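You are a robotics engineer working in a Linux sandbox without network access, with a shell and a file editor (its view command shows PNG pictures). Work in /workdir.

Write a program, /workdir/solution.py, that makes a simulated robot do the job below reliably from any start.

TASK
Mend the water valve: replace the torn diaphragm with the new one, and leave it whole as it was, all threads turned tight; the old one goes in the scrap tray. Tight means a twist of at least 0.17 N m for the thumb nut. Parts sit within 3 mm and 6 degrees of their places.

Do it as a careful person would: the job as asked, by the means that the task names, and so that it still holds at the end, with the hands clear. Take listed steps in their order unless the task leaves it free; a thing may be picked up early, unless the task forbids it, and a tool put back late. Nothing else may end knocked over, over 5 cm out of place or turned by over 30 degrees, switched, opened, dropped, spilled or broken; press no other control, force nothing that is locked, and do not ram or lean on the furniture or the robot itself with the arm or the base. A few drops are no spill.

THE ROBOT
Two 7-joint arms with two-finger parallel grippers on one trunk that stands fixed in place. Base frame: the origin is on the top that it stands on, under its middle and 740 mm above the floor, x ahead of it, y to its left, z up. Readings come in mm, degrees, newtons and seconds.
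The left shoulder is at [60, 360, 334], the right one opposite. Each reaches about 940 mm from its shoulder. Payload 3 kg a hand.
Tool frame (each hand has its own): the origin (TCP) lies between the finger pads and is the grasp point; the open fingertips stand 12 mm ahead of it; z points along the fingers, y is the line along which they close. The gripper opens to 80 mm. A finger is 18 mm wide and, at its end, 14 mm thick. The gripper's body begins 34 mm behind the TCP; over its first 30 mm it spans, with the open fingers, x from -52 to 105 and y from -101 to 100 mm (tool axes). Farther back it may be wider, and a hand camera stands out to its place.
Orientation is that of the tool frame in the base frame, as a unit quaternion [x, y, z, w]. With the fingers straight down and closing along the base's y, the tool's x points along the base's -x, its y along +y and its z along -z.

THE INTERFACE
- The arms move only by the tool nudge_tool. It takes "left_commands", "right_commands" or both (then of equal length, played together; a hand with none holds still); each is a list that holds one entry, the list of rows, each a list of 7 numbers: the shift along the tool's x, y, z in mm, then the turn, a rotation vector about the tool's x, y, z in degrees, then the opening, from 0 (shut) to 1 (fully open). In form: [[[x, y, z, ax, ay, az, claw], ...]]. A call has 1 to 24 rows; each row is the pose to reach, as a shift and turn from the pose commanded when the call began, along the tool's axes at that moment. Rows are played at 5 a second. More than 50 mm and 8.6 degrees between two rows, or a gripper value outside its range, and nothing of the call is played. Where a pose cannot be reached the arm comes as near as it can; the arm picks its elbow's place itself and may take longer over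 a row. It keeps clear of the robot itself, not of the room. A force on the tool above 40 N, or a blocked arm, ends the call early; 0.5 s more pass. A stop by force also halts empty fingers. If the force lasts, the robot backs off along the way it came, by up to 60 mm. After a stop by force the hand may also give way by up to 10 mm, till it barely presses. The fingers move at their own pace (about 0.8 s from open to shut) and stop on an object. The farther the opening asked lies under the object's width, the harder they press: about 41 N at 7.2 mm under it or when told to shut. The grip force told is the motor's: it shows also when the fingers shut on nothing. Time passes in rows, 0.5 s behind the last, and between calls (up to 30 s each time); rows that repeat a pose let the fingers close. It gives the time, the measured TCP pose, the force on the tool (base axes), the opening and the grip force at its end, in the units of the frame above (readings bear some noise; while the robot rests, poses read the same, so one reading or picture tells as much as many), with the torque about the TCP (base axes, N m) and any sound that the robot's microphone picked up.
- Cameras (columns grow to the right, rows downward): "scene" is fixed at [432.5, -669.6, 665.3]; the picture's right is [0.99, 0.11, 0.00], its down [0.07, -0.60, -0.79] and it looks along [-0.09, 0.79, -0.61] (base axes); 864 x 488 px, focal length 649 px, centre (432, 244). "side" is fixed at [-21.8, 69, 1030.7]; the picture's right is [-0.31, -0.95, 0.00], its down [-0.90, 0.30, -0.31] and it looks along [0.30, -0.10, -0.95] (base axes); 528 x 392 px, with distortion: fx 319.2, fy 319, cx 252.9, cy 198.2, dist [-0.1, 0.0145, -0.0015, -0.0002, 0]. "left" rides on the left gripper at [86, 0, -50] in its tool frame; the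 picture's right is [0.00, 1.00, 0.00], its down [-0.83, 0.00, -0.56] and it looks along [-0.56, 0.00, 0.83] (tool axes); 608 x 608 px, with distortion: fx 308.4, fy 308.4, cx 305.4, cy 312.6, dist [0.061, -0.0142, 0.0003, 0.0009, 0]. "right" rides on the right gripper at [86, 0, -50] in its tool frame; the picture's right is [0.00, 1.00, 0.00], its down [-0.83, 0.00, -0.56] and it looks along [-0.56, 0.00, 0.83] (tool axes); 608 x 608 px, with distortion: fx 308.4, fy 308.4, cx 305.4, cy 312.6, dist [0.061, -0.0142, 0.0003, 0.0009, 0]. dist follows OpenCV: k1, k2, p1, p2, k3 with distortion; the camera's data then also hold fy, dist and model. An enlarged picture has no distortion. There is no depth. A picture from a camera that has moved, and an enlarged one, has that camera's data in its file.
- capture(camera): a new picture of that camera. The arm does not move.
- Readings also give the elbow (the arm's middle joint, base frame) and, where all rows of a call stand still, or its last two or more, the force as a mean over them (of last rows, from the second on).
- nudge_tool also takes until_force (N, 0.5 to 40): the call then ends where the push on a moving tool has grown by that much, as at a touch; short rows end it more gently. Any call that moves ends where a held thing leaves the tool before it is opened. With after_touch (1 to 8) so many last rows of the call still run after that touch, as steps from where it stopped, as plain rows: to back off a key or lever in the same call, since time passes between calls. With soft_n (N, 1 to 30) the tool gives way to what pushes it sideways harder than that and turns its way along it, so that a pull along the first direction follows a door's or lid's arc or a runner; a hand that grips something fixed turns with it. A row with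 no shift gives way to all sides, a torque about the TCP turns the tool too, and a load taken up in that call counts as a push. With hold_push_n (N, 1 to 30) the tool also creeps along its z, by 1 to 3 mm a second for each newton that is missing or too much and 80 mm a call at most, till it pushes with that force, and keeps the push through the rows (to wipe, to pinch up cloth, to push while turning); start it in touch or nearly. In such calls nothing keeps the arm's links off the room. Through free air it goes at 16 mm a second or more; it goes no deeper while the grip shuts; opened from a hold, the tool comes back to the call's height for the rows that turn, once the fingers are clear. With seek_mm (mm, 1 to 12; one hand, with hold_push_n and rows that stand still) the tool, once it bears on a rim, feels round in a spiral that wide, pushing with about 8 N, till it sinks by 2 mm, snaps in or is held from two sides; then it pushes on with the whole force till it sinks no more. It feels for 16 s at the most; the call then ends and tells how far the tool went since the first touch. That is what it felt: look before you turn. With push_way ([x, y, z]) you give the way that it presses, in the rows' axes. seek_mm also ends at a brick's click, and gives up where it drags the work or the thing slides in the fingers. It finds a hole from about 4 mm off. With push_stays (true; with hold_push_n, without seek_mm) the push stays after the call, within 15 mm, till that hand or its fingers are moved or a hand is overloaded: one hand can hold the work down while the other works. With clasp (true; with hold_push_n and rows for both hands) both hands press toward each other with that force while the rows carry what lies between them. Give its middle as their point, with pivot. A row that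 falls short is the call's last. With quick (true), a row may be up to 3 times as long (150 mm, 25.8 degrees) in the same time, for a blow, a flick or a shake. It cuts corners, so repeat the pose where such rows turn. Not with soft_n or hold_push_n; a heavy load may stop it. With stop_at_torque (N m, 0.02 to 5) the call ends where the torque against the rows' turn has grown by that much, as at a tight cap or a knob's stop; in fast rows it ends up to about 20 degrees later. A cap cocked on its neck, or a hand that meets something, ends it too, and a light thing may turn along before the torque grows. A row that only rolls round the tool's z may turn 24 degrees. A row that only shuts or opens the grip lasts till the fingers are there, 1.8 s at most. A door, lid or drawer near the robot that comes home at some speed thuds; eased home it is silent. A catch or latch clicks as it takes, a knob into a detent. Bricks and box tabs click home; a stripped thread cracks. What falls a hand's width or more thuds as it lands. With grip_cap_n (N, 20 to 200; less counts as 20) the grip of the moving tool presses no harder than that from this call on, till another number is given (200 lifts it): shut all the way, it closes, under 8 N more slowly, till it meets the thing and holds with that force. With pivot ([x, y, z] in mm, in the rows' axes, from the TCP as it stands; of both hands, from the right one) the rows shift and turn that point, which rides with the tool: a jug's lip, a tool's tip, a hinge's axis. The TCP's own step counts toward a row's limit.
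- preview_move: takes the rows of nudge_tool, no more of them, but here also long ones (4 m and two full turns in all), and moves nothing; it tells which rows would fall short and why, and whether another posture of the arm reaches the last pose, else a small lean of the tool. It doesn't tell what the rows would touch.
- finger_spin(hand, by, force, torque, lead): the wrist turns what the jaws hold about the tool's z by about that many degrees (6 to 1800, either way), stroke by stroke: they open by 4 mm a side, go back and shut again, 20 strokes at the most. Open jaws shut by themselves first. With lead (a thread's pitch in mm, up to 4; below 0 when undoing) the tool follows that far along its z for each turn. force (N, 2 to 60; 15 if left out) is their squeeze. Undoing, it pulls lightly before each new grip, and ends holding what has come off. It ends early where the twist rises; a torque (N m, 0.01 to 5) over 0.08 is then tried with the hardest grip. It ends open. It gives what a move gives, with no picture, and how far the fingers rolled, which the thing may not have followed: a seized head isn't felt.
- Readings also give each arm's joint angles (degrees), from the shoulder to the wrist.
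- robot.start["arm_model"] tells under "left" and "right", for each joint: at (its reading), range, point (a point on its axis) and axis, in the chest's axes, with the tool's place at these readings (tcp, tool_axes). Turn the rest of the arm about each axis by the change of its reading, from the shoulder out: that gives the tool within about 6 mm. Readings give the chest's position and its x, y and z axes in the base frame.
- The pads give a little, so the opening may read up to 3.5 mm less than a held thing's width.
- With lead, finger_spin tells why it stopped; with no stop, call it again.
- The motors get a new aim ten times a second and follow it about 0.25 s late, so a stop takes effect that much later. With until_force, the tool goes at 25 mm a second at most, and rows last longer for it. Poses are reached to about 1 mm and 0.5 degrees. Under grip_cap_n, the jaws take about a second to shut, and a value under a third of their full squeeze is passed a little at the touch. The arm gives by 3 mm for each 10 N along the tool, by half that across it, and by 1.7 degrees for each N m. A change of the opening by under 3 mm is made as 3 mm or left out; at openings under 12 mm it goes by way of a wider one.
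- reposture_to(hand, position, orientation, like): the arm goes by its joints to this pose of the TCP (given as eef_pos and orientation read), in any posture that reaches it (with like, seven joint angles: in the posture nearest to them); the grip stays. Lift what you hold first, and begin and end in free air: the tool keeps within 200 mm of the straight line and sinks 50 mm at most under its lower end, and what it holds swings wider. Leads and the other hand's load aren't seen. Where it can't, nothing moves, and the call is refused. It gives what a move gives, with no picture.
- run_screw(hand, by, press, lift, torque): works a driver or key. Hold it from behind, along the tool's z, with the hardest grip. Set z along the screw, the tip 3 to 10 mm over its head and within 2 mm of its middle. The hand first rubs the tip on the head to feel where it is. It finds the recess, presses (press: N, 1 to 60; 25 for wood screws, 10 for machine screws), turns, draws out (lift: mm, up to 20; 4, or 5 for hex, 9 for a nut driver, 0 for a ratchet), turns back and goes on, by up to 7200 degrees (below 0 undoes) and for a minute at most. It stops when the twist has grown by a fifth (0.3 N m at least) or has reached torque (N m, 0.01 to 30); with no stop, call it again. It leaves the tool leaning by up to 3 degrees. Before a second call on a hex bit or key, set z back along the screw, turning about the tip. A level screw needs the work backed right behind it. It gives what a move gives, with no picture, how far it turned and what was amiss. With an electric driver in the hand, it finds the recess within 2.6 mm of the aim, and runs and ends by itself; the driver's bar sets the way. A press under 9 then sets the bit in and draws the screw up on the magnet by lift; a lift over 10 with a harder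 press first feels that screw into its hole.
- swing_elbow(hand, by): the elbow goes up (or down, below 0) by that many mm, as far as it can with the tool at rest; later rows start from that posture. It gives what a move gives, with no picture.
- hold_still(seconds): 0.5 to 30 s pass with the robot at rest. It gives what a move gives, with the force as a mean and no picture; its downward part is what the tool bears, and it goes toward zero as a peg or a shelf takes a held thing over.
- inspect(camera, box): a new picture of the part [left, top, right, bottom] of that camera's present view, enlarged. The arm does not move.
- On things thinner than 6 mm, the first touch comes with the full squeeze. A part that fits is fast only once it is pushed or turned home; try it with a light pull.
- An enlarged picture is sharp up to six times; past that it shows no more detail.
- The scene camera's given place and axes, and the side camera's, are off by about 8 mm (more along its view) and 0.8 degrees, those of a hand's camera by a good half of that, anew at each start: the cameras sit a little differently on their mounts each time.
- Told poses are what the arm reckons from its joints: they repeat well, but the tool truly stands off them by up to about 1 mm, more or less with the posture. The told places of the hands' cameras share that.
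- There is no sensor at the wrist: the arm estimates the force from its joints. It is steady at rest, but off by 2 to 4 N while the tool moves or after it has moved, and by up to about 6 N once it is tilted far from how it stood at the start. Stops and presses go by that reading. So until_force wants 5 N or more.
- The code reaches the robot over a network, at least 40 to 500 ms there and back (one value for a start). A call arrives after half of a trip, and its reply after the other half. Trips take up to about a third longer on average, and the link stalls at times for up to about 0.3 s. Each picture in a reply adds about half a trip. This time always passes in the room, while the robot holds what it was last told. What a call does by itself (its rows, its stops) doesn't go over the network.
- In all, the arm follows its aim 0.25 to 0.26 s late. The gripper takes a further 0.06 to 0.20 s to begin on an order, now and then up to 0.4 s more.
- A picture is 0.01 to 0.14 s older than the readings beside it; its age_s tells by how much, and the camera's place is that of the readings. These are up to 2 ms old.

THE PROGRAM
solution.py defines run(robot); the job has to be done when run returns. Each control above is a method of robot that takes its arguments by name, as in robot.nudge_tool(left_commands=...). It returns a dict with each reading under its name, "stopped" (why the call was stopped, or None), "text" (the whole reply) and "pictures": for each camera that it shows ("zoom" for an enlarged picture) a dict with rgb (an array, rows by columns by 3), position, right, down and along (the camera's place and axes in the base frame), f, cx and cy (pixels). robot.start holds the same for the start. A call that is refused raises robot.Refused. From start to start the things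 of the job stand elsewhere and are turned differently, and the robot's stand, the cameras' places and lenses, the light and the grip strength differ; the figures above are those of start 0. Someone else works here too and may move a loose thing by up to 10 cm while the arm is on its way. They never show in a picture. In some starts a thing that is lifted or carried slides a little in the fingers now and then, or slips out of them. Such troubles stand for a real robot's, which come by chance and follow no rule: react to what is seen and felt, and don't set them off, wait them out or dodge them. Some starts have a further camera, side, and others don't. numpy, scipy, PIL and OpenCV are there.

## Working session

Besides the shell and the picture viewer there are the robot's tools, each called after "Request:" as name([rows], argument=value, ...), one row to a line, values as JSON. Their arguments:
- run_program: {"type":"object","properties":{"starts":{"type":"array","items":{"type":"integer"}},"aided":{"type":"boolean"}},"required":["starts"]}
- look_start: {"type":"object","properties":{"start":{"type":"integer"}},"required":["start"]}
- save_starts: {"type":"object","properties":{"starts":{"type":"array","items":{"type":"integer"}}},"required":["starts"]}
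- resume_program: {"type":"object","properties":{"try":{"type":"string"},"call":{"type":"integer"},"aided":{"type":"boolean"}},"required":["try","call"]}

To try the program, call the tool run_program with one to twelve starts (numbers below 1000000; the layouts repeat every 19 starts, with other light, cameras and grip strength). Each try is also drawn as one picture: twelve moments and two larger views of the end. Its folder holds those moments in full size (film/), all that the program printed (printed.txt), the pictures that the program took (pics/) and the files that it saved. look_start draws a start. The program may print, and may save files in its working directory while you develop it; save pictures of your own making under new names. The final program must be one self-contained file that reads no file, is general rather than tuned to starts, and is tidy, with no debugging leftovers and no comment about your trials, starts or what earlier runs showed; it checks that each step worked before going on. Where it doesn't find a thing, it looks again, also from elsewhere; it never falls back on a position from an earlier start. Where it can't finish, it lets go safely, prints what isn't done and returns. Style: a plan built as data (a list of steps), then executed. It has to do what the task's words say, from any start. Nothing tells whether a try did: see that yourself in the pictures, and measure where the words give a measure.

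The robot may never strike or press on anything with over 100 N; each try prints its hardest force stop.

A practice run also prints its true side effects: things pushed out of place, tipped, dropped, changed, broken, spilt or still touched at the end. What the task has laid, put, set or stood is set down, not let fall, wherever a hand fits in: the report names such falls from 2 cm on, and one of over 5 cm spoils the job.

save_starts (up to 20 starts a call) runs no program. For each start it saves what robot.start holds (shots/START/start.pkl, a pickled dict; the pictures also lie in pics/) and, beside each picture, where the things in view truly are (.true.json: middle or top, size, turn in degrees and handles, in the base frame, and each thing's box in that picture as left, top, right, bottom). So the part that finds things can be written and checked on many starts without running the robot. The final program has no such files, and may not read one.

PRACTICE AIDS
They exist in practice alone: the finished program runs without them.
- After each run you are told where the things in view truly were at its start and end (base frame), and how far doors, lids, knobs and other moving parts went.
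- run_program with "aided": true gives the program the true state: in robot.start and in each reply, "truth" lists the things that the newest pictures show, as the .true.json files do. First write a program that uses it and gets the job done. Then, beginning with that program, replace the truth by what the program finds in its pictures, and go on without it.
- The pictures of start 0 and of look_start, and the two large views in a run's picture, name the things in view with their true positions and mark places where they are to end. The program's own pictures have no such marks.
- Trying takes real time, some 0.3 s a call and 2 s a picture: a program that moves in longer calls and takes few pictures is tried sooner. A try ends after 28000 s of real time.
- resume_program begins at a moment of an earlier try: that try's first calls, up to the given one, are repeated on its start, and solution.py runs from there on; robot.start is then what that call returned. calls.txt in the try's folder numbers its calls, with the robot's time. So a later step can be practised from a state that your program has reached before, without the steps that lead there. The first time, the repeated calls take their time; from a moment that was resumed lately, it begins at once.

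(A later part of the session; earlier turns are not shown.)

```bash
cd /workdir; sed -n '2440,2445p;2528,2595p' runs/020_start151/printed.txt | sed -E 's/ q \[[^]]*\]//' | cut -c1-230
```

```text
   #2479 t1821.1 nudge l n7 [0.0, 0.0, 0.0, 0.0, 0.0, -128.7, 0.4]  -> [279.8, -52.6, 82.1] yaw -121.0 lean 1.0 w 35.4 g 0.0 F [0.3, -0.1, -0.9] Tz -0.16  left joints allow a turn about the tool's z of: [190.0, -220.0] stops so fa
   #2480 t1834.2 finge l n1 [0] {'hand': 'left', 'by': 60, 'force': 40, 'torque': 0.3, 'lead': 1.0} -> [279.9, -53.4, 82.2] yaw -148.4 lean 1.3 w 35.6 g 0.1 F [0.9, -0.3, 0.5] Tz -0.05 the twist at the wrist rose to the torque ask
   #2481 t1835.5 nudge l n3 [0.0, -0.0, -40.0, 0.0, 0.0, -0.0, 0.4]  -> [279.8, -54.3, 122.0] yaw -148.4 lean 1.2 w 35.6 g 0.1 F [1.4, -0.9, 0.0] Tz -0.15  left joints allow a turn about the tool's z of: [130.0, -210.0] stops so f
  see#2482 valve body*: [278.2   -2.02  45.95] [ 0.97  0.67 -0.27] moved [-0.92 -0.77 -0.92] sup 0.40 view 0.93 merit 0.40 (0.6s)
  see#2483 first nut: [279.83 -53.17  51.76] [ -0.01  -1.36 134.34] moved [0.81 0.65 0.7 ] sup 0.89 view 1.00 merit 0.89 (0.3s)
== STEP 17 fit second nut call 2483 t 1835.5 wall 2877
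   #2570 t2009.6 nudge r n12 [0.0, 0.0, 0.0, 0.0, 0.0, 258.0, 0.2]  -> [281.2, 49.4, 83.9] yaw -33.2 lean 1.1 w 23.4 g 20.2 F [-0.3, 1.6, -0.4] Tz -0.06  right joints allow a turn about the tool's z of: [60.0, -350.0] stops so far
   #2571 t2010.7 nudge r n1 [0.0, 0.0, 0.0, 0.0, 0.0, 0.0, 0.4] {'grip_cap_n': 200} -> [281.2, 49.4, 83.8] yaw -33.2 lean 1.1 w 35.3 g 0.1 F [-0.2, 1.4, -0.5] Tz -0.03  right joints allow a turn about the tool's z of: [60.0, -350.
   #2572 t2013.0 nudge r n7 [0.0, 0.0, 0.0, 0.0, 0.0, -129.0, 0.4]  -> [280.7, 50.0, 83.7] yaw 96.3 lean 1.0 w 35.3 g 0.0 F [-1.6, 1.6, -0.9] Tz 0.11  right joints allow a turn about the tool's z of: [190.0, -220.0] stops so far: 
   #2573 t2026.8 finge r n1 [0] {'hand': 'right', 'by': 60, 'force': 40, 'torque': 0.3, 'lead': 1.0} -> [279.9, 49.6, 83.2] yaw 92.9 lean 1.1 w 35.8 g 0.0 F [-1.2, -0.2, 0.2] Tz 0.05 the twist at the wrist rose to the torque asked
   #2574 t2028.1 nudge r n3 [0.0, 0.0, -40.0, -0.0, 0.0, -0.0, 0.4]  -> [279.5, 48.7, 122.8] yaw 92.8 lean 1.1 w 35.8 g 0.0 F [-0.5, 1.6, -0.6] Tz -0.12  right joints allow a turn about the tool's z of: [150.0, -220.0] stops so fa
  see#2575 valve body*: [278.66  -3.39  46.8 ] [ 0.49  0.44 -1.56] moved [-0.03 -0.02 -0.09] sup 0.72 view 0.87 merit 0.72 (0.6s)
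  see#2576 second nut: [280.32  49.82  53.46] [   0.15    0.61 -164.9 ] moved [-0.33 -0.29  0.2 ] sup 0.86 view 1.00 merit 0.86 (0.4s)
== STEP 19 tighten first nut call 2576 t 2028.1 wall 3157
   #2578 t2033.5 nudge r n13 [44.6, 0.2, -223.1, -0.5, 1.0, -10.8, 0.4]  -> [280.2, 0.1, 345.2] yaw 103.2 lean 0.2 w 35.8 g 0.1 F [0.1, 1.6, -0.4] Tz -0.03  right joints allow a turn about the tool's z of: [210.0, -210.0] stops so
   #2579 t2036.2 repos r n1 [0] {'hand': 'right'} -> [450.1, -410.3, 345.5] yaw 37.7 lean 0.1 w 35.8 g 0.1 F [-1.1, 1.4, -0.5] Tz -0.12  stops so far: 1, the hardest at 40 N
   #2580 t2039.2 repos r n1 [0] {'hand': 'right'} -> [119.4, -730.1, 345.0] yaw -35.7 lean 0.2 w 35.8 g 0.0 F [0.3, 0.7, -0.1] Tz 0.03  stops so far: 1, the hardest at 40 N
   #2581 t2042.3 repos l n1 [0] {'hand': 'left'} -> [450.1, 409.5, 344.9] yaw -37.6 lean 0.1 w 35.6 g 0.0 F [0.7, 0.6, -0.1] Tz -0.23  stops so far: 1, the hardest at 40 N
   #2582 t2045.1 repos l n1 [0] {'hand': 'left'} -> [279.9, -0.0, 344.7] yaw -103.2 lean 0.2 w 35.6 g 0.1 F [-0.2, -0.3, -0.2] Tz -0.08  stops so far: 1, the hardest at 40 N
   #2584 t2049.2 nudge l n15 [-54.6, 11.2, 221.6, -0.1, 0.8, 78.7, 0.4]  -> [278.2, -55.2, 123.5] yaw 177.8 lean 0.7 w 35.6 g 0.0 F [-0.2, -1.0, 0.3] Tz -0.13  left joints allow a turn about the tool's z of: [90.0, -280.0] stops s
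  see#2585 valve body*: [278.47  -2.61  46.76] [ 0.5   0.51 -1.35] moved [-0.18  0.78 -0.04] sup 0.66 view 0.90 merit 0.66 (0.6s)
  see#2586 first nut: [279.42 -53.06  51.5 ] [  0.16  -1.44 133.27] moved [ 0.29  0.67 -1.51] sup 0.88 view 1.00 merit 0.88 (0.3s)
   #2587 t2051.9 nudge l n1 [0.0, 0.0, 0.0, 0.0, 0.0, 0.0, 0.4] {'grip_cap_n': 200} -> [278.2, -55.2, 123.7] yaw 177.9 lean 0.7 w 35.6 g 0.2 F [-0.3, -1.0, 0.3] Tz -0.12  left joints allow a turn about the tool's z of: [90.0, -280
   #2588 t2053.3 nudge l n2 [0.5, -1.3, 12.3, 0.3, -0.1, -0.1, 0.4]  -> [279.0, -54.3, 111.1] yaw 177.9 lean 1.0 w 35.6 g 0.1 F [-0.2, -0.9, 0.5] Tz -0.17  left joints allow a turn about the tool's z of: [100.0, -280.0] stops so f
   #2589 t2056.4 nudge l n12 [-0.1, -0.3, 29.7, -0.3, 0.1, -0.1, 0.4] {'until_force': 10} -> [278.9, -53.1, 80.8] yaw 177.9 lean 0.7 w 35.6 g 0.1 F [1.2, -0.4, 0.4] Tz -0.17  left joints allow a turn about the tool's z of: [130.0,
   #2590 t2057.5 nudge l n1 [0.4, 0.5, -0.6, 0.3, -0.1, -0.1, 0.4]  -> [279.0, -54.5, 82.2] yaw 177.8 lean 0.7 w 35.6 g 0.1 F [0.5, -1.1, 1.1] Tz -0.21  left joints allow a turn about the tool's z of: [130.0, -280.0] stops so far:
   #2591 t2058.5 nudge l n1 [0.2, -0.9, 0.8, 0.3, -0.1, -0.2, 0.4]  -> [279.8, -53.2, 81.1] yaw 178.4 lean 1.0 w 35.6 g 0.2 F [2.3, -1.4, 0.1] Tz -0.04  left joints allow a turn about the tool's z of: [130.0, -280.0] stops so far:
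   #2592 t2059.4 nudge l n1 [-0.5, 0.4, -0.3, -0.3, 0.1, 0.3, 0.4]  -> [278.9, -53.2, 81.1] yaw 177.9 lean 0.8 w 35.6 g 0.0 F [0.5, -1.0, 0.3] Tz -0.17  left joints allow a turn about the tool's z of: [130.0, -280.0] stops so far:
   #2593 t2060.4 nudge l n1 [0.4, 0.4, -0.3, 0.0, -0.0, -0.1, 0.4]  -> [279.1, -54.5, 82.2] yaw 178.0 lean 0.8 w 35.6 g 0.1 F [1.1, -1.0, -0.5] Tz -0.19  left joints allow a turn about the tool's z of: [130.0, -280.0] stops so far
   #2594 t2061.4 nudge l n1 [0.0, 0.0, 0.0, 0.0, 0.0, 0.0, 0.4] {'grip_cap_n': 20} -> [279.1, -54.4, 82.1] yaw 178.0 lean 0.8 w 35.6 g 0.1 F [1.1, -1.0, -0.5] Tz -0.19  left joints allow a turn about the tool's z of: [130.0, -280.
   #2595 t2064.1 nudge l n10 [0.0, 0.0, 0.0, 0.0, 0.0, -203.0, 0.4]  -> [279.7, -53.8, 81.6] yaw 21.4 lean 0.8 w 35.6 g 0.0 F [0.2, -1.7, -0.6] Tz -0.18  left joints allow a turn about the tool's z of: [340.0, -70.0] stops so far:
   #2596 t2065.8 nudge l n1 [0.0, 0.0, 0.0, 0.0, 0.0, 0.0, 0.2] {'grip_cap_n': 20} -> [279.4, -53.6, 81.5] yaw 21.3 lean 1.0 w 23.3 g 20.4 F [-0.2, 2.1, 0.9] Tz -0.14  left joints allow a turn about the tool's z of: [340.0, -70.0]
   #2597 t2069.0 nudge l n12 [0.0, 0.0, 0.0, 0.0, 0.0, 258.0, 0.2]  -> [279.6, -54.1, 81.9] yaw 122.9 lean 0.9 w 22.9 g 18.1 F [2.0, -0.9, -0.1] Tz -0.26  left joints allow a turn about the tool's z of: [80.0, -330.0] stops so far
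   #2598 t2070.1 nudge l n1 [0.0, 0.0, 0.0, 0.0, 0.0, 0.0, 0.4] {'grip_cap_n': 200} -> [279.6, -54.1, 81.9] yaw 122.9 lean 0.9 w 34.9 g 0.2 F [1.0, -1.1, -0.2] Tz -0.15  left joints allow a turn about the tool's z of: [80.0, -330.
   #2599 t2072.3 nudge l n7 [0.0, 0.0, 0.0, 0.0, 0.0, -123.3, 0.4]  -> [279.2, -53.8, 81.5] yaw -113.3 lean 1.0 w 34.9 g 0.0 F [1.2, 0.0, 0.7] Tz -0.15  left joints allow a turn about the tool's z of: [200.0, -210.0] stops so far:
   #2600 t2084.1 finge l n1 [0] {'hand': 'left', 'by': 60, 'force': 40, 'torque': 0.3, 'lead': 1.0} -> [279.3, -53.7, 81.5] yaw -119.3 lean 0.9 w 35.8 g 0.2 F [1.8, -0.7, 0.6] Tz -0.15 the twist at the wrist rose to the torque ask
   #2601 t2085.4 nudge l n3 [-0.0, -0.0, -40.0, -0.0, 0.0, 0.0, 0.4]  -> [278.7, -54.3, 121.5] yaw -119.3 lean 0.9 w 35.8 g 0.1 F [1.7, -1.0, 0.1] Tz -0.16  left joints allow a turn about the tool's z of: [150.0, -210.0] stops so 
  see#2602 valve body*: [278.6   -2.79  46.87] [ 0.43  0.43 -1.25] moved [ 0.12 -0.18  0.1 ] sup 0.77 view 0.91 merit 0.77 (0.6s)
  see#2603 first nut: [279.7  -53.18  51.69] [  0.15  -1.58 133.37] moved [0.08 0.05 0.03] sup 0.86 view 1.00 merit 0.86 (0.3s)
tighten first nut: the first nut is not tight yet
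   #2606 t2090.4 nudge l n7 [0.0, 0.6, 6.2, 0.1, 0.3, 2.3, 0.4]  -> [279.9, -54.8, 115.5] yaw -121.4 lean 1.2 w 35.8 g 0.2 F [1.0, -0.2, 0.5] Tz -0.09  left joints allow a turn about the tool's z of: [150.0, -220.0] stops so far: 
  see#2607 first nut: [279.25 -52.85  51.73] [  0.81  -1.7  133.37] moved [-0.45  0.33  0.04] sup 0.85 view 1.00 merit 0.85 (0.3s)
   #2608 t2092.1 nudge l n1 [0.0, 0.0, 0.0, 0.0, 0.0, 0.0, 0.4] {'grip_cap_n': 200} -> [279.8, -54.9, 115.6] yaw -121.4 lean 1.2 w 35.8 g 0.1 F [1.0, -0.3, 0.6] Tz -0.08  left joints allow a turn about the tool's z of: [150.0, -22
   #2609 t2093.2 nudge l n2 [0.1, -1.0, 10.3, -0.1, 0.1, 0.2, 0.4]  -> [278.9, -54.2, 105.4] yaw -121.9 lean 1.3 w 35.8 g 0.0 F [0.0, -0.8, 0.2] Tz -0.05  left joints allow a turn about the tool's z of: [160.0, -220.0] stops so fa
   #2610 t2096.5 nudge l n13 [0.2, 0.1, 30.1, -0.1, -0.0, -0.2, 0.4] {'until_force': 10} -> [279.4, -53.1, 75.0] yaw -121.9 lean 1.3 w 35.8 g 0.0 F [0.1, -1.9, 0.1] Tz -0.16  left joints allow a turn about the tool's z of: [190.0,
   #2611 t2097.5 nudge l n1 [-0.4, 0.1, -0.3, -0.1, -0.0, -0.2, 0.4]  -> [279.0, -53.2, 75.1] yaw -121.4 lean 1.4 w 35.8 g 0.0 F [0.9, -0.2, 0.1] Tz -0.25  left joints allow a turn about the tool's z of: [190.0, -220.0] stops so f
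   #2612 t2098.4 nudge l n1 [-0.1, 0.4, -0.2, 0.3, -0.2, 0.2, 0.4]  -> [279.5, -54.2, 75.2] yaw -121.4 lean 1.2 w 35.8 g 0.0 F [1.3, -0.5, 0.5] Tz -0.2  left joints allow a turn about the tool's z of: [190.0, -220.0] stops so far:
   #2613 t2099.4 nudge l n1 [0.5, -0.6, -0.1, -0.1, 0.1, 0.2, 0.4]  -> [279.2, -53.0, 75.3] yaw -121.9 lean 1.2 w 35.8 g 0.0 F [1.0, -0.2, 0.3] Tz -0.15  left joints allow a turn about the tool's z of: [190.0, -220.0] stops so far
   #2614 t2100.3 nudge l n1 [-0.4, 0.3, -0.0, -0.1, 0.1, -0.2, 0.4]  -> [279.1, -53.0, 75.3] yaw -121.9 lean 1.2 w 35.8 g 0.0 F [0.9, -0.2, 0.4] Tz -0.18  left joints allow a turn about the tool's z of: [190.0, -220.0] stops so fa
   #2615 t2101.4 nudge l n1 [0.0, 0.0, 0.0, 0.0, 0.0, 0.0, 0.0] {'grip_cap_n': 200} -> [279.5, -53.2, 75.4] yaw -121.3 lean 1.2 w 22.8 g 34.6 F [3.7, -1.4, 0.9] Tz -0.06  left joints allow a turn about the tool's z of: [190.0, -22
   #2616 t2103.8 nudge l n17 [0.8, -0.2, -40.0, -0.0, 0.0, -0.0, 0.0] {'until_force': 15} -> [279.6, -51.7, 76.7] yaw -120.9 lean 1.3 w 22.8 g 35.0 F [-0.4, 2.1, -3.0] Tz 0.02 stopped in row 5 (left hand): the force on the tool ch
   #2617 t2105.0 nudge l n1 [-1.4, 0.7, 1.3, 0.1, -0.1, 0.4, 0.0] {'until_force': 6} -> [279.6, -52.9, 75.8] yaw -121.3 lean 1.5 w 22.8 g 35.2 F [1.1, -0.3, -4.6] Tz -0.14 stopped in row 1 (left hand): the force on the tool change
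   #2618 t2106.1 nudge l n1 [0.0, 0.0, 0.0, 0.0, 0.0, 0.0, 0.4] {'grip_cap_n': 200} -> [279.7, -54.1, 77.2] yaw -121.7 lean 1.1 w 33.8 g 0.0 F [0.8, -1.0, -0.3] Tz -0.13  left joints allow a turn about the tool's z of: [190.0, -22
   #2619 t2107.4 nudge l n3 [-0.0, -0.0, -40.0, -0.0, -0.0, 0.0, 0.4]  -> [278.9, -54.3, 117.0] yaw -121.7 lean 1.1 w 33.8 g 0.0 F [0.3, -1.5, 0.5] Tz -0.18  left joints allow a turn about the tool's z of: [150.0, -220.0] stops so
  see#2620 first nut: [279.37 -52.63  52.09] [  0.56  -1.18 133.38] moved [ 0.05 -0.23 -0.04] sup 0.86 view 1.00 merit 0.86 (0.3s)
tighten first nut: the first nut was caught
   #2623 t2112.4 nudge l n13 [0.7, 0.2, 1.3, 0.6, 0.1, -60.1, 0.4]  -> [279.7, -54.4, 115.5] yaw -61.6 lean 1.1 w 33.8 g 0.1 F [1.2, -1.8, -1.0] Tz -0.22  left joints allow a turn about the tool's z of: [210.0, -160.0] stops so fa
  see#2624 first nut: [278.86 -52.68  51.97] [  0.95  -0.91 133.38] moved [-0.51 -0.05 -0.11] sup 0.86 view 1.00 merit 0.86 (0.3s)
   #2625 t2114.2 nudge l n1 [0.0, 0.0, 0.0, 0.0, 0.0, 0.0, 0.4] {'grip_cap_n': 200} -> [279.7, -54.4, 115.5] yaw -61.7 lean 1.1 w 33.8 g 0.0 F [1.0, -1.8, -1.0] Tz -0.22  left joints allow a turn about the tool's z of: [210.0, -16
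   #2626 t2115.1 nudge l n1 [0.8, -0.2, 10.0, -0.2, -0.2, -0.1, 0.4]  -> [279.2, -53.4, 105.9] yaw -61.6 lean 1.3 w 33.8 g 0.0 F [1.1, -0.4, 1.0] Tz -0.17  left joints allow a turn about the tool's z of: [220.0, -160.0] stops so f
   #2627 t2118.4 nudge l n13 [-0.2, -0.4, 30.3, 0.4, -0.1, 0.0, 0.4] {'until_force': 10} -> [279.4, -53.3, 75.5] yaw -61.7 lean 0.6 w 33.8 g 0.1 F [0.2, -0.6, -0.9] Tz -0.11  left joints allow a turn about the tool's z of: [250.0,
   #2628 t2119.4 nudge l n1 [0.4, -0.2, -0.1, -0.3, 0.3, -0.1, 0.4]  -> [278.9, -53.2, 75.3] yaw -61.7 lean 1.2 w 33.8 g 0.0 F [1.2, -0.8, -0.7] Tz -0.07  left joints allow a turn about the tool's z of: [250.0, -160.0] stops so fa
   #2629 t2120.5 nudge l n1 [0.0, 0.0, 0.0, 0.0, 0.0, 0.0, 0.0] {'grip_cap_n': 200} -> [279.5, -53.1, 75.3] yaw -61.6 lean 1.2 w 22.8 g 35.6 F [4.3, -0.2, -0.7] Tz -0.14  left joints allow a turn about the tool's z of: [250.0, -16
   #2630 t2123.1 nudge l n17 [0.8, 0.3, -40.0, -0.0, -0.0, -0.0, 0.0] {'until_force': 15} -> [279.1, -51.6, 76.6] yaw -60.9 lean 1.5 w 22.8 g 35.4 F [5.2, -0.2, -2.9] Tz 0.02 stopped in row 6 (left hand): the force on the tool cha
   #2631 t2124.1 nudge l n1 [-1.5, -0.4, 1.3, -0.1, -0.4, 0.7, 0.0] {'until_force': 6} -> [279.2, -53.0, 75.5] yaw -61.4 lean 1.2 w 22.8 g 34.8 F [1.9, 2.3, -2.4] Tz 0.11  left joints allow a turn about the tool's z of: [250.0, -1
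   #2632 t2125.2 nudge l n1 [0.0, 0.0, 0.0, 0.0, 0.0, 0.0, 0.4] {'grip_cap_n': 200} -> [279.2, -54.6, 76.9] yaw -62.2 lean 0.9 w 33.8 g 0.0 F [1.2, -1.8, 0.0] Tz -0.21  left joints allow a turn about the tool's z of: [250.0, -160.
   #2633 t2126.6 nudge l n3 [0.0, -0.0, -40.0, 0.0, -0.0, 0.0, 0.4]  -> [279.2, -54.4, 116.2] yaw -62.2 lean 0.9 w 33.8 g 0.1 F [0.6, -0.8, -0.8] Tz -0.22  left joints allow a turn about the tool's z of: [210.0, -160.0] stops so f
  see#2634 first nut: [279.   -52.9   51.51] [  1.09  -1.49 133.53] moved [ 0.38 -0.33 -0.66] sup 0.88 view 1.00 merit 0.88 (0.3s)
tighten first nut: the first nut was caught
   #2637 t2131.3 nudge l n13 [-0.2, 0.1, -5.2, -0.2, 0.7, -60.7, 0.4]  -> [279.1, -55.2, 121.5] yaw -1.5 lean 1.6 w 33.8 g 0.1 F [2.0, -1.4, -0.6] Tz -0.08  left joints allow a turn about the tool's z of: [270.0, -90.0] stops so f
  see#2638 valve body*: [278.34  -2.73  46.82] [ 0.43  0.41 -0.99] moved [-0.26  0.05 -0.05] sup 0.66 view 0.91 merit 0.66 (0.6s)
  see#2639 first nut: [278.87 -53.27  51.71] [  1.08  -0.86 133.8 ] moved [-0.1  -0.43  0.25] sup 0.89 view 1.00 merit 0.89 (0.3s)
   #2640 t2134.0 nudge l n1 [0.0, 0.0, 0.0, 0.0, 0.0, 0.0, 0.4] {'grip_cap_n': 200} -> [279.1, -55.3, 121.5] yaw -1.6 lean 1.6 w 33.8 g 0.0 F [2.0, -1.5, -0.5] Tz -0.06  left joints allow a turn about the tool's z of: [270.0, -90.
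   #2641 t2135.0 nudge l n1 [-0.3, 0.5, 9.9, 0.2, 0.0, -0.1, 0.4]  -> [279.4, -54.7, 111.8] yaw -1.6 lean 1.5 w 33.8 g 0.1 F [2.4, -2.5, -0.3] Tz -0.14  left joints allow a turn about the tool's z of: [280.0, -100.0] stops so far:
```

```bash
cd /workdir; n=$(grep -n "hardest at 40" runs/020_start151/printed.txt | head -1 | cut -d: -f1); sed -n "$((n-14)),$((n+8))p" runs/020_start151/printed.txt | sed -E 's/ (left|right) joints allow[^]]*\]//' | cut -c1-290
```

```text
  see#180 valve body*: [279.65   0.1   46.09] [-0.94  0.5   0.04] moved [ 0.19  0.39 -0.64] sup 0.80 view 1.00 merit 0.80 (0.7s)
  see#181 push plate: [279.61  -0.    45.88] [-0.97  0.24  0.04] moved [-0.04 -0.1  -0.21] sup 0.87 view 1.00 merit 0.87 (0.3s)
   #182 t397.6 nudge r n1 [0.0, 0.0, 0.0, 0.0, 0.0, 0.0, 0.4] {'grip_cap_n': 200} -> [280.9, -0.6, 105.5] yaw -179.9 lean 0.5 w 32.6 g 0.0 F [-0.1, 2.0, 0.4] Tz 0.06 q [63, 6, -4, 152, 2, 22, -123] 
   #183 t398.7 nudge r n2 [-1.1, -1.1, 11.6, -0.2, 0.4, 0.1, 0.4]  -> [279.5, 0.7, 94.2] yaw -179.9 lean 0.7 w 32.6 g 0.0 F [-0.3, 1.2, 0.8] Tz 0.18 q [63, 8, -4, 152, 1, 21, -122] 
   #184 t402.0 nudge r n13 [0.4, 0.1, 30.3, 0.3, 0.2, 0.1, 0.4] {'until_force': 10} -> [279.6, 0.9, 63.7] yaw -179.9 lean 0.6 w 32.6 g 0.1 F [-0.5, 0.6, 0.2] Tz 0.23 q [65, 14, -6, 151, 4, 16, -124] 
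   #185 t403.0 nudge r n1 [0.1, 0.6, -0.2, 0.3, -0.3, 0.1, 0.4]  -> [280.2, -0.0, 64.0] yaw -179.9 lean 0.1 w 32.6 g 0.1 F [-0.8, 0.5, -0.3] Tz 0.08 q [65, 14, -5, 151, 4, 15, -125] 
   #186 t403.9 nudge r n1 [-0.5, -0.3, 0.1, -0.3, -0.2, 0.1, 0.4]  -> [280.2, -0.1, 63.8] yaw -179.9 lean 0.4 w 32.6 g 0.1 F [-0.7, 0.7, -0.6] Tz 0.05 q [64, 14, -5, 151, 5, 15, -125] 
   #187 t404.8 nudge r n1 [-0.5, -0.4, -0.1, -0.2, 0.2, 0.1, 0.4]  -> [279.8, 0.6, 63.6] yaw -179.9 lean 0.4 w 32.6 g 0.1 F [-0.7, 0.2, -0.4] Tz 0.1 q [64, 14, -5, 151, 5, 15, -125] 
   #188 t405.8 nudge r n1 [-0.1, 0.3, -0.3, -0.2, 0.2, 0.1, 0.4]  -> [279.1, 0.6, 64.8] yaw -179.9 lean 0.6 w 32.6 g 0.1 F [-0.5, 0.4, -0.3] Tz -0.1 q [65, 14, -6, 151, 3, 16, -124] 
   #189 t407.1 nudge r n1 [0.0, 0.0, 0.0, 0.0, 0.0, 0.0, 0.0] {'grip_cap_n': 200} -> [279.1, 0.6, 64.7] yaw -179.9 lean 0.6 w 21.0 g 34.8 F [-0.6, 0.6, -0.1] Tz -0.1 q [65, 14, -6, 151, 3, 16, -124] 
   #190 t409.2 nudge r n7 [0.1, 0.2, -16.0, -0.0, 0.0, 0.0, 0.0] {'until_force': 15} -> [279.4, 0.4, 80.5] yaw -179.9 lean 0.6 w 21.0 g 34.9 F [-1.0, 1.6, -1.6] Tz -0.25 q [66, 11, -6, 152, 2, 18, -123] 
  see#191 push plate: [279.81   0.12  62.11] [-1.02  0.22  0.04] moved [-0.1   0.32  0.43] sup 0.92 view 0.78 merit 0.92 (0.3s)
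   #193 t413.4 nudge r n8 [-71.6, -143.8, 10.4, 1.0, 0.2, 0.0, 0.0]  -> [207.4, 143.6, 68.2] yaw 180.0 lean 0.7 w 21.0 g 34.6 F [-0.7, 0.3, -1.9] Tz 0.03 q [76, 24, -2, 132, 2, 24, -107] 
   #194 t418.6 nudge r n24 [-0.3, 0.2, 57.8, -0.1, -0.0, -0.1, 0.0] {'until_force': 6} -> [208.1, 144.4, 18.6] yaw 179.9 lean 0.7 w 21.0 g 35.1 F [-0.1, -0.3, -0.7] Tz 0.1 q [75, 31, -1, 130, 1, 18, -107] stopped in row 23 (right hand): the force on the tool change
   #195 t419.8 nudge r n1 [0.0, 0.0, 0.0, 0.0, 0.0, 0.0, 0.4] {'grip_cap_n': 200} -> [207.1, 144.2, 18.7] yaw 179.9 lean 0.6 w 22.9 g 0.1 F [0.7, 0.8, -1.5] Tz 0.07 q [75, 31, -1, 130, 1, 18, -107] stopped in row 1 (right hand): the force on the tool passed  stops so far: 1, the hardest at
   #196 t421.2 nudge r n3 [0.0, 0.0, -40.0, 0.0, -0.0, 0.0, 0.4]  -> [206.9, 144.0, 58.7] yaw 179.9 lean 0.6 w 31.9 g 0.0 F [-1.2, 1.2, -1.6] Tz -0.03 q [75, 25, -1, 132, 0, 23, -106]  stops so far: 1, the hardest at 40 N
  see#197 push plate: [207.48 143.9    0.04] [-0.06  0.05 -0.19] moved [-1.1  -0.59  0.04] sup 0.89 view 1.00 merit 0.89 (0.4s)
== STEP 11 scrap torn diaphragm call 197 t 421.2 wall 573
   #199 t426.5 nudge r n18 [75.7, 141.6, -286.8, -0.7, -0.1, 76.3, 0.4]  -> [280.1, -0.3, 344.9] yaw 103.6 lean 0.2 w 31.9 g 0.1 F [-1.2, 1.8, -1.7] Tz -0.09 q [68, -23, -9, 140, -4, 62, -42]  stops so far: 1, the hardest at 40 N
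   #200 t429.6 repos r n1 [0] {'hand': 'right'} -> [450.1, -410.2, 345.3] yaw 37.7 lean 0.2 w 31.9 g 0.0 F [-1.2, 2.3, -1.8] Tz 0.12 q [-6, -28, -1, 145, 0, 63, -45]  stops so far: 1, the hardest at 40 N
   #201 t432.6 repos r n1 [0] {'hand': 'right'} -> [119.3, -729.7, 345.2] yaw -35.9 lean 0.1 w 31.9 g 0.0 F [0.3, 0.8, -0.4] Tz 0.05 q [-81, -32, 0, 148, 0, 64, -45]  stops so far: 1, the hardest at 40 N
   #202 t435.6 repos l n1 [0] {'hand': 'left'} -> [449.9, 409.9, 345.3] yaw -37.7 lean 0.1 w 33.8 g 0.0 F [-0.2, -0.5, 0.2] Tz -0.08 q [-7, -28, 0, 145, 0, 63, -45]  stops so far: 1, the hardest at 40 N
   #203 t438.5 repos l n1 [0] {'hand': 'left'} -> [279.9, 0.3, 344.8] yaw -103.5 lean 0.2 w 33.8 g 0.0 F [0.2, -0.8, 1.0] Tz -0.16 q [59, -22, 0, 140, 0, 62, -45]  stops so far: 1, the hardest at 40 N
```

```bash
cd /workdir; grep -n "valve body\*\|STEP" runs/020_start151/printed.txt | cut -c1-170 | tail -45; grep -i "valve\|nut" runs/020_start151/calls.txt | head -5
```

```text
143:== STEP 8 set aside second nut call 146 t 332.7 wall 477
151:== STEP 9 set aside cover call 154 t 353.3 wall 501
154:  see#159 valve body*: [279.46  -0.29  46.73] [-0.28  0.1   0.06] moved [ 0.13 -0.32 -0.05] sup 0.85 view 1.00 merit 0.85 (1.2s)
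171:== STEP 10 set aside push plate call 176 t 390.1 wall 543
173:  see#180 valve body*: [279.65   0.1   46.09] [-0.94  0.5   0.04] moved [ 0.19  0.39 -0.64] sup 0.80 view 1.00 merit 0.80 (0.7s)
190:== STEP 11 scrap torn diaphragm call 197 t 421.2 wall 573
197:  see#206 valve body*: [279.63   0.77  46.29] [-1.26  0.34  0.2 ] moved [-0.02  0.67  0.19] sup 0.72 view 1.00 merit 0.72 (0.4s)
2274:== STEP 12 fit new diaphragm call 2301 t 1521.7 wall 2499
2294:  see#2324 valve body*: [279.55  -0.01  46.89] [-1.08  0.13  0.07] moved [-0.08 -0.78  0.6 ] sup 0.80 view 0.84 merit 0.80 (0.2s)
2298:  see#2328 valve body*: [279.59   0.16  46.78] [-1.06  0.13  0.06] moved [ 0.05  0.17 -0.11] sup 0.76 view 0.84 merit 0.76 (0.2s)
2303:  see#2333 valve body*: [279.57   0.21  46.69] [-1.04  0.07  0.02] moved [-0.03  0.05 -0.09] sup 0.85 view 1.00 merit 0.85 (0.3s)
2305:== STEP 13 fit push plate call 2334 t 1576.7 wall 2548
2307:  see#2338 valve body*: [279.65  -0.17  46.53] [-1.06  0.07  0.1 ] moved [ 0.08 -0.38 -0.16] sup 0.85 view 1.00 merit 0.85 (0.3s)
2317:  see#2351 valve body*: [279.58   0.07  46.61] [-1.08  0.21  0.07] moved [-0.07  0.24  0.08] sup 0.81 view 0.79 merit 0.81 (0.2s)
2323:  see#2357 valve body*: [279.73   0.16  46.69] [-1.1   0.18  0.08] moved [0.15 0.08 0.08] sup 0.84 view 0.76 merit 0.84 (0.3s)
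2332:  see#2366 valve body*: [279.68   0.16  46.59] [-1.12  0.05  0.14] moved [-0.06  0.   -0.11] sup 0.81 view 1.00 merit 0.81 (0.3s)
2334:== STEP 14 fit cover call 2367 t 1618.1 wall 2591
2347:  see#2383 valve body*: [279.32   0.15  46.46] [-1.09  0.22  0.07] moved [-0.36 -0.01 -0.13] sup 0.76 view 0.60 merit 0.76 (0.3s)
2353:  see#2389 valve body*: [279.4    0.23  46.82] [-1.07  0.19  0.03] moved [0.08 0.08 0.36] sup 0.80 view 0.51 merit 0.80 (0.3s)
2363:  see#2399 valve body*: [279.22  -0.27  47.08] [-1.6   0.41 -0.45] moved [-0.18 -0.5   0.27] sup 0.75 view 1.00 merit 0.75 (0.4s)
2365:== STEP 15 fit first nut call 2400 t 1661.9 wall 2644
2382:  see#2420 valve body*: [279.33   0.38  47.05] [-1.56  0.43 -0.24] moved [ 0.11  0.64 -0.04] sup 0.70 view 0.92 merit 0.70 (0.4s)
2385:  see#2423 valve body*: [279.24   0.46  47.  ] [-1.56  0.43 -0.23] moved [-0.09  0.08 -0.04] sup 0.74 view 0.85 merit 0.74 (0.4s)
2392:  see#2430 valve body*: [279.14  -1.1   46.83] [ 0.58  0.46 -0.52] moved [-0.11 -1.56 -0.17] sup 0.70 view 0.97 merit 0.70 (0.4s)
2394:== STEP 16 tighten first nut call 2431 t 1712.0 wall 2692
2396:  see#2435 valve body*: [279.12  -1.25  46.87] [ 0.52  0.45 -0.59] moved [-0.02 -0.15  0.04] sup 0.76 view 0.97 merit 0.76 (0.5s)
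2443:  see#2482 valve body*: [278.2   -2.02  45.95] [ 0.97  0.67 -0.27] moved [-0.92 -0.77 -0.92] sup 0.40 view 0.93 merit 0.40 (0.6s)
2445:== STEP 17 fit second nut call 2483 t 1835.5 wall 2877
2463:  see#2504 valve body*: [278.48  -3.35  46.94] [ 0.41  0.36 -1.75] moved [ 0.28 -1.33  0.99] sup 0.67 view 0.84 merit 0.67 (0.6s)
2469:  see#2510 valve body*: [278.52  -3.06  46.99] [ 0.44  0.38 -1.75] moved [0.04 0.29 0.05] sup 0.67 view 0.79 merit 0.67 (0.6s)
2479:  see#2520 valve body*: [278.85  -3.37  47.  ] [ 0.47  0.33 -1.51] moved [ 0.33 -0.31  0.01] sup 0.68 view 0.90 merit 0.68 (0.6s)
2481:== STEP 18 tighten second nut call 2521 t 1895.4 wall 2936
2483:  see#2525 valve body*: [278.69  -3.36  46.89] [ 0.45  0.34 -1.6 ] moved [-0.16  0.01 -0.11] sup 0.73 view 0.91 merit 0.73 (0.6s)
2533:  see#2575 valve body*: [278.66  -3.39  46.8 ] [ 0.49  0.44 -1.56] moved [-0.03 -0.02 -0.09] sup 0.72 view 0.87 merit 0.72 (0.6s)
2535:== STEP 19 tighten first nut call 2576 t 2028.1 wall 3157
2542:  see#2585 valve body*: [278.47  -2.61  46.76] [ 0.5   0.51 -1.35] moved [-0.18  0.78 -0.04] sup 0.66 view 0.90 merit 0.66 (0.6s)
2559:  see#2602 valve body*: [278.6   -2.79  46.87] [ 0.43  0.43 -1.25] moved [ 0.12 -0.18  0.1 ] sup 0.77 view 0.91 merit 0.77 (0.6s)
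2592:  see#2638 valve body*: [278.34  -2.73  46.82] [ 0.43  0.41 -0.99] moved [-0.26  0.05 -0.05] sup 0.66 view 0.91 merit 0.66 (0.6s)
2609:  see#2655 valve body*: [278.54  -2.83  46.78] [ 0.48  0.45 -1.09] moved [ 0.2  -0.1  -0.03] sup 0.73 view 0.92 merit 0.73 (0.6s)
2626:  see#2674 valve body*: [278.39  -2.71  46.72] [ 0.53  0.43 -1.25] moved [-0.15  0.12 -0.07] sup 0.73 view 0.90 merit 0.73 (0.6s)
2643:  see#2691 valve body*: [278.38  -2.81  46.84] [ 0.51  0.37 -1.27] moved [-0.01 -0.1   0.13] sup 0.77 view 0.93 merit 0.77 (0.5s)
2664:  see#2714 valve body*: [278.06  -2.86  46.7 ] [ 0.43  0.37 -0.82] moved [-0.32 -0.05 -0.14] sup 0.71 view 0.91 merit 0.71 (0.6s)
2681:  see#2731 valve body*: [278.42  -2.73  46.62] [ 0.45  0.5  -1.16] moved [ 0.36  0.13 -0.08] sup 0.76 view 0.93 merit 0.76 (0.5s)
2683:== STEP 20 check scrap torn diaphragm call 2732 t 2292.6 wall 3517
2691:== STEP 21 withdraw call 2741 t 2300.2 wall 3525
```

```bash
cd /workdir; sed -n '192,198p' runs/020_start151/calls.txt | cut -c1-400; for d in runs/019_* runs/020_*; do echo -n "$d "; grep -o "stops so far: [0-9]*, the hardest at [0-9]* N" $d/printed.txt | tail -1; echo; done | grep -v '^$'; n=$(grep -n "still on its thread" runs/020_start147/printed.txt | head -1 | cut -d: -f1); sed -n "$((n-14)),$((n+30))p" runs/020_start147/printed.txt | sed -E 's/ (left|right) joints allow[^]]*\]//; s/ q \[[^]]*\]//' | cut -c1-220
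```

```text
192 410.9 s preview_move
193 413.4 s nudge_tool
194 418.6 s nudge_tool
195 419.8 s nudge_tool
196 421.2 s nudge_tool
197 421.4 s inspect
198 422.2 s preview_move
runs/019_start114 
runs/019_start115 
runs/019_start116 
runs/019_start117 
runs/019_start119 
runs/019_start120 
runs/019_start123 
runs/019_start124 
runs/019_start125 
runs/019_start127 
runs/019_start131 
runs/019_start140 
runs/020_start115 
runs/020_start123 
runs/020_start137 
runs/020_start141 
runs/020_start145 
runs/020_start147 
runs/020_start148 
runs/020_start149 
runs/020_start151 stops so far: 1, the hardest at 40 N
runs/020_start152 
runs/020_start32 
runs/020_start6 
   #85 t185.1 nudge l n12 [0.0, 0.0, -0.7, 0.0, 0.0, -258.0, 0.2]  -> [280.5, -52.9, 87.5] yaw 41.7 lean 1.2 w 23.1 g 34.3 F [0.7, -1.0, 1.9] Tz 0.08 
   #86 t188.5 nudge l n12 [0.0, 0.0, 0.0, 0.0, 0.0, 257.9, 0.4]  -> [280.6, -52.8, 86.9] yaw 143.4 lean 1.1 w 35.1 g 0.0 F [-1.2, -0.7, 1.0] Tz 0.12 
   #87 t191.8 nudge l n12 [0.0, 0.0, -0.7, 0.0, 0.0, -258.0, 0.2]  -> [280.5, -52.9, 87.4] yaw 41.6 lean 1.2 w 22.7 g 40.2 F [0.1, -1.3, 1.5] Tz 0.05 
   #88 t195.1 nudge l n12 [0.0, 0.0, 0.0, 0.0, 0.0, 258.0, 0.4]  -> [280.8, -52.7, 87.7] yaw 143.2 lean 0.7 w 34.6 g 0.1 F [-1.0, -0.4, 0.7] Tz 0.18 
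   #89 t198.4 nudge l n12 [0.0, 0.0, -0.7, 0.0, 0.0, -258.0, 0.2]  -> [280.1, -52.7, 88.2] yaw 41.3 lean 0.9 w 22.9 g 31.9 F [-0.5, 0.5, 1.1] Tz 0.05 
   #90 t199.5 nudge l n1 [0.0, 0.0, 0.0, 0.0, 0.0, 0.0, 0.4] {'grip_cap_n': 200} -> [280.1, -52.7, 88.2] yaw 41.5 lean 1.1 w 34.9 g 0.0 F [-0.7, 0.6, 1.2] Tz 0.05 
   #91 t200.8 nudge l n3 [0.1, -0.1, 6.7, 0.0, 0.0, -0.0, 0.4] {'until_force': 10} -> [280.1, -53.2, 81.6] yaw 41.5 lean 1.1 w 34.9 g 0.1 F [-0.8, 0.3, 1.4] Tz 0.03 
   #92 t201.9 nudge l n1 [0.0, 0.0, 0.0, 0.0, 0.0, 0.0, 0.0] {'grip_cap_n': 200} -> [280.2, -53.2, 81.6] yaw 41.5 lean 1.1 w 23.0 g 39.9 F [-0.8, 0.3, 1.5] Tz 0.02 
   #93 t203.2 nudge l n3 [-0.1, 0.1, -5.0, 0.0, 0.0, -0.0, 0.0] {'until_force': 8} -> [280.5, -52.4, 86.3] yaw 41.5 lean 1.1 w 23.0 g 40.0 F [0.4, 1.0, 0.3] Tz 0.11 
  see#94 valve body*: [280.17  -0.06  46.38] [-0.71  0.4  -0.5 ] moved [-0.63  0.15 -0.37] sup 0.87 view 0.57 merit 0.87 (0.6s)
  see#95 first nut: [279.52 -52.49  61.82] [ 1.17  0.53 -0.41] moved [-1.4  -0.86 -0.75] sup 0.85 view 0.89 merit 0.85 (0.3s)
   #96 t205.8 nudge l n2 [0.8, -0.5, 4.7, 0.0, 0.0, -0.0, 0.0] {'until_force': 6} -> [280.1, -53.6, 82.1] yaw 41.5 lean 1.1 w 22.9 g 39.9 F [-0.2, 0.2, 0.8] Tz 0.06 
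   #97 t206.9 nudge l n1 [0.0, 0.0, 0.0, 0.0, 0.0, 0.0, 0.4] {'grip_cap_n': 200} -> [280.2, -53.7, 82.0] yaw 41.5 lean 1.1 w 33.9 g 0.1 F [0.2, 0.4, 0.8] Tz 0.06 
   #98 t208.2 nudge l n3 [-0.0, 0.0, -40.0, 0.0, 0.0, -0.0, 0.4]  -> [279.5, -54.0, 121.8] yaw 41.5 lean 1.1 w 33.9 g 0.1 F [1.5, -0.5, 0.2] Tz -0.03 
unscrew first nut: the first nut is still on its thread
   #100 t214.0 nudge l n24 [-38.8, 43.4, -222.1, 1.2, -0.8, 145.0, 0.4]  -> [281.2, 0.0, 345.5] yaw -103.6 lean 0.3 w 33.9 g 0.1 F [-0.2, -0.9, 0.3] Tz 0.17 
   #101 t214.9 nudge l n1 [-0.3, -1.2, 0.5, 0.3, 0.2, -0.1, 0.4]  -> [279.7, -0.0, 345.1] yaw -103.5 lean 0.5 w 33.9 g 0.2 F [0.6, -0.6, 0.9] Tz 0.1 
   #102 t217.0 repos l n1 [0] {'hand': 'left'} -> [279.9, -0.1, 345.1] yaw -103.8 lean 0.3 w 33.9 g 0.0 F [-0.4, -0.6, 1.0] Tz -0.02 
   #104 t222.1 nudge l n20 [-52.6, 12.6, 217.8, -0.5, 1.7, -103.4, 0.4]  -> [280.1, -54.0, 127.1] yaw -0.3 lean 1.6 w 33.9 g 0.0 F [-0.4, 0.0, 0.4] Tz 0.01 
  see#105 valve body*: [280.41  -0.36  46.68] [ 1.25  0.29 -0.43] moved [ 0.24 -0.29  0.3 ] sup 0.78 view 0.94 merit 0.78 (0.6s)
  see#106 first nut: [279.93 -52.78  57.59] [ 1.15  0.74 -0.32] moved [0.54 1.56 1.52] sup 0.84 view 1.00 merit 0.84 (0.4s)
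   #107 t224.6 nudge l n1 [0.0, 0.0, 0.0, 0.0, 0.0, 0.0, 0.4] {'grip_cap_n': 200} -> [280.1, -54.0, 127.3] yaw -0.3 lean 1.6 w 33.9 g 0.2 F [-0.3, 0.1, 0.3] Tz 0.02 
   #108 t225.5 nudge l n1 [-0.6, -0.2, 9.8, 0.3, 0.1, 0.1, 0.4]  -> [279.9, -54.2, 117.6] yaw -0.5 lean 1.3 w 33.9 g 0.0 F [-0.2, 0.0, 1.6] Tz 0.12 
   #109 t228.7 nudge l n13 [-0.8, 0.2, 30.1, -0.0, -0.2, -0.1, 0.4] {'until_force': 10} -> [281.4, -53.5, 87.6] yaw -0.2 lean 1.3 w 33.9 g 0.0 F [0.0, 0.7, 1.5] Tz 0.12 
   #110 t229.6 nudge l n1 [1.1, 0.1, 0.1, -0.0, -0.0, 0.2, 0.4]  -> [279.4, -52.9, 87.1] yaw -0.2 lean 1.3 w 33.9 g 0.0 F [0.4, 0.9, 0.9] Tz 0.12 
   #111 t230.5 nudge l n1 [-0.9, -0.5, -0.4, -0.0, -0.2, 0.2, 0.4]  -> [281.0, -53.7, 87.1] yaw -0.3 lean 1.3 w 33.9 g 0.1 F [-0.1, 1.1, 0.8] Tz 0.04 
   #112 t231.4 nudge l n1 [0.7, 0.3, -0.4, 0.1, 0.3, 0.1, 0.4]  -> [279.8, -52.8, 88.0] yaw -0.8 lean 1.3 w 33.9 g 0.0 F [0.4, 0.3, 1.3] Tz -0.04 
   #113 t232.3 nudge l n1 [-0.5, -0.6, 0.5, -0.0, -0.1, -0.4, 0.4]  -> [280.2, -54.1, 88.0] yaw -0.3 lean 1.3 w 33.9 g 0.1 F [0.6, 0.7, 1.0] Tz -0.07 
   #114 t233.2 nudge l n1 [0.0, 0.0, 0.0, 0.0, 0.0, 0.0, 0.4] {'grip_cap_n': 200} -> [280.2, -54.1, 88.0] yaw -0.3 lean 1.3 w 33.9 g 0.0 F [0.6, 0.7, 1.0] Tz -0.07 
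   #115 t236.2 nudge l n12 [0.0, 0.0, 0.0, 0.0, 0.0, 239.2, 0.4]  -> [280.7, -54.4, 87.7] yaw 120.3 lean 1.1 w 33.9 g 0.1 F [-0.1, -0.8, 1.1] Tz 0.08 
   #116 t239.5 nudge l n12 [0.0, 0.0, -0.7, 0.0, 0.0, -258.0, 0.2]  -> [280.5, -53.7, 88.5] yaw 18.9 lean 1.3 w 22.6 g 39.1 F [0.2, 0.1, 0.5] Tz -0.01 
   #117 t242.8 nudge l n12 [0.0, 0.0, 0.0, 0.0, 0.0, 257.1, 0.4]  -> [280.7, -54.3, 88.3] yaw 121.1 lean 1.0 w 34.6 g 0.1 F [1.0, 0.5, 0.8] Tz 0.13 
   #118 t246.1 nudge l n12 [0.0, 0.0, -0.7, 0.0, 0.0, -258.0, 0.2]  -> [280.8, -53.7, 88.7] yaw 19.5 lean 1.3 w 22.9 g 33.2 F [-1.1, 1.2, 1.1] Tz 0.22 
   #119 t247.2 nudge l n1 [0.0, 0.0, 0.0, 0.0, 0.0, 0.0, 0.4] {'grip_cap_n': 200} -> [280.8, -53.7, 88.6] yaw 19.5 lean 1.3 w 34.9 g 0.0 F [-1.0, 1.1, 1.0] Tz 0.23 
   #120 t248.4 nudge l n3 [-0.0, -0.2, 7.2, 0.0, -0.0, 0.0, 0.4] {'until_force': 10} -> [280.9, -53.7, 82.3] yaw 19.5 lean 1.3 w 34.9 g 0.0 F [-1.0, 1.1, 1.2] Tz 0.22 
   #121 t249.5 nudge l n1 [0.0, 0.0, 0.0, 0.0, 0.0, 0.0, 0.0] {'grip_cap_n': 200} -> [280.8, -53.7, 82.3] yaw 19.5 lean 1.3 w 22.9 g 40.1 F [-1.1, 1.5, 1.4] Tz 0.22 
   #122 t250.8 nudge l n3 [0.0, 0.1, -5.0, -0.0, 0.0, 0.0, 0.0] {'until_force': 8} -> [280.5, -53.6, 86.9] yaw 19.5 lean 1.4 w 22.9 g 40.0 F [-1.0, 1.6, 0.2] Tz 0.09 
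  see#123 valve body*: [280.76  -0.68  46.7 ] [ 1.2   0.25 -0.65] moved [ 0.36 -0.32  0.02] sup 0.87 view 0.75 merit 0.87 (0.6s)
  see#124 first nut: [279.85 -53.61  62.04] [ 1.18  0.57 -0.32] moved [ 0.26 -0.94 -0.4 ] sup 0.85 view 0.88 merit 0.85 (0.3s)
== STEP 6 set aside first nut call 124 t 250.8 wall 361
  see#125 first nut: [279.84 -53.64  62.05] [ 1.12  0.55 -0.32] moved [-0.01 -0.04  0.01] sup 0.85 view 0.88 merit 0.85 (0.3s)
   #127 t259.7 nudge l n24 [21.4, -61.8, 8.1, 0.6, -1.6, 135.7, 0.0]  -> [281.5, -119.3, 77.5] yaw -116.0 lean 0.2 w 22.9 g 40.3 F [-0.7, -0.3, 1.1] Tz 0.1 
   #128 t261.6 nudge l n6 [-12.7, 4.2, 2.7, -0.2, 0.1, 29.9, 0.0]  -> [279.2, -132.6, 74.2] yaw -146.0 lean 0.3 w 22.9 g 40.4 F [0.1, -0.2, -0.4] Tz 0.02 
   #129 t266.6 nudge l n23 [0.4, 0.1, 57.4, 0.1, -0.1, -0.2, 0.0] {'until_force': 6} -> [279.2, -132.5, 24.8] yaw -146.0 lean 0.3 w 22.9 g 39.8 F [-0.2, 0.2, 1.8] Tz 0.07 stopped in row 22 (left hand): the force on the t
   #130 t267.7 nudge l n1 [0.0, 0.0, 0.0, 0.0, 0.0, 0.0, 0.4] {'grip_cap_n': 200} -> [279.2, -132.5, 24.7] yaw -146.0 lean 0.3 w 33.9 g 0.0 F [0.2, -0.2, 0.9] Tz 0.07 
```

```bash
cd /workdir; ls runs/020_start151/pics | grep -v json | sed -n '30,50p' | tr '\n' ' '; grep -n "see#" runs/020_start151/printed.txt | awk -F: '$1<190' | grep "cover\|nut\|new dia\|tray\|leaflet" | cut -c1-110 | tail -14; grep -m1 "hardest at 40" runs/020_start151/printed.txt | cut -c230-
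```

```text
1385_zoom.png 1391_zoom.png 1395_zoom.png 1404_zoom.png 1407_zoom.png 141_zoom.png 142_zoom.png 1617_zoom.png 1623_zoom.png 1627_zoom.png 1636_zoom.png 1639_zoom.png 180_zoom.png 181_zoom.png 182_zoom.png 1849_zoom.png 1855_zoom.png 1859_zoom.png 1868_zoom.png 1870_zoom.png 190_zoom.png 46:  see#50 leaflet: [481.16 -78.15  -0.13] [ -0.18   0.05 -99.05] moved [201.16 -78.15  -0.13] sup 1.00 view 
47:  see#50 scrap tray: [ 233.   -288.1     0.04] [-0.01  0.01 96.16] moved [ -47.   -288.1     0.04] sup 0.87
48:  see#50 new diaphragm: [240.81 275.45  -0.  ] [-0. -0.  0.] moved [-39.19 275.45  -0.  ] sup 0.82 view 0.9
57:  see#60 first nut: [280.04 -52.68  51.53] [ 1.01 -0.37  0.01] moved [ 0.18 -0.02 -0.  ] sup 0.84 view 1.00
91:  see#94 first nut: [279.28 -53.21  62.34] [ 1.13  0.19 -0.09] moved [-0.82 -0.7  -0.2 ] sup 0.84 view 0.87
93:  see#95 first nut: [279.25 -53.26  62.46] [ 1.1   0.2  -0.09] moved [-0.03 -0.05  0.12] sup 0.82 view 0.90
99:  see#102 first nut: [ 279.42 -132.88   -0.09] [ -0.07  -0.11 179.65] moved [-0.31 -0.4  -0.09] sup 0.86 vi
108:  see#112 second nut: [280.19  51.43  51.52] [-1.38 -0.14 -0.42] moved [ 0.07 -0.18 -0.06] sup 0.83 view 1
142:  see#146 second nut: [279.36  51.92  62.4 ] [-0.87 -0.1  -0.42] moved [-0.57  0.74 -0.38] sup 0.85 view 0
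144:  see#147 second nut: [279.32  51.92  62.39] [-0.85 -0.07 -0.42] moved [-0.03  0.01 -0.01] sup 0.87 view 0
150:  see#154 second nut: [280.63 131.71  -0.15] [  0.05   0.08 149.74] moved [ 0.32 -0.06 -0.15] sup 0.80 vie
155:  see#160 cover: [279.45  -0.26  46.79] [-0.23  0.12  0.03] moved [-0.02  0.03  0.05] sup 0.87 view 0.94 m
165:  see#170 cover: [279.89   0.53  80.59] [-0.4   0.15 -0.03] moved [ 0.54  0.86 -0.5 ] sup 0.91 view 0.93 m
170:  see#176 cover: [363.94 167.53  -0.06] [-0.04  0.05  0.04] moved [-0.49 -0.31 -0.06] sup 0.91 view 1.00 m
the force on the tool passed  right joints allow a turn about the tool's z of: [230.0, -140.0] stops so far: 1, the hardest at 40 N
```

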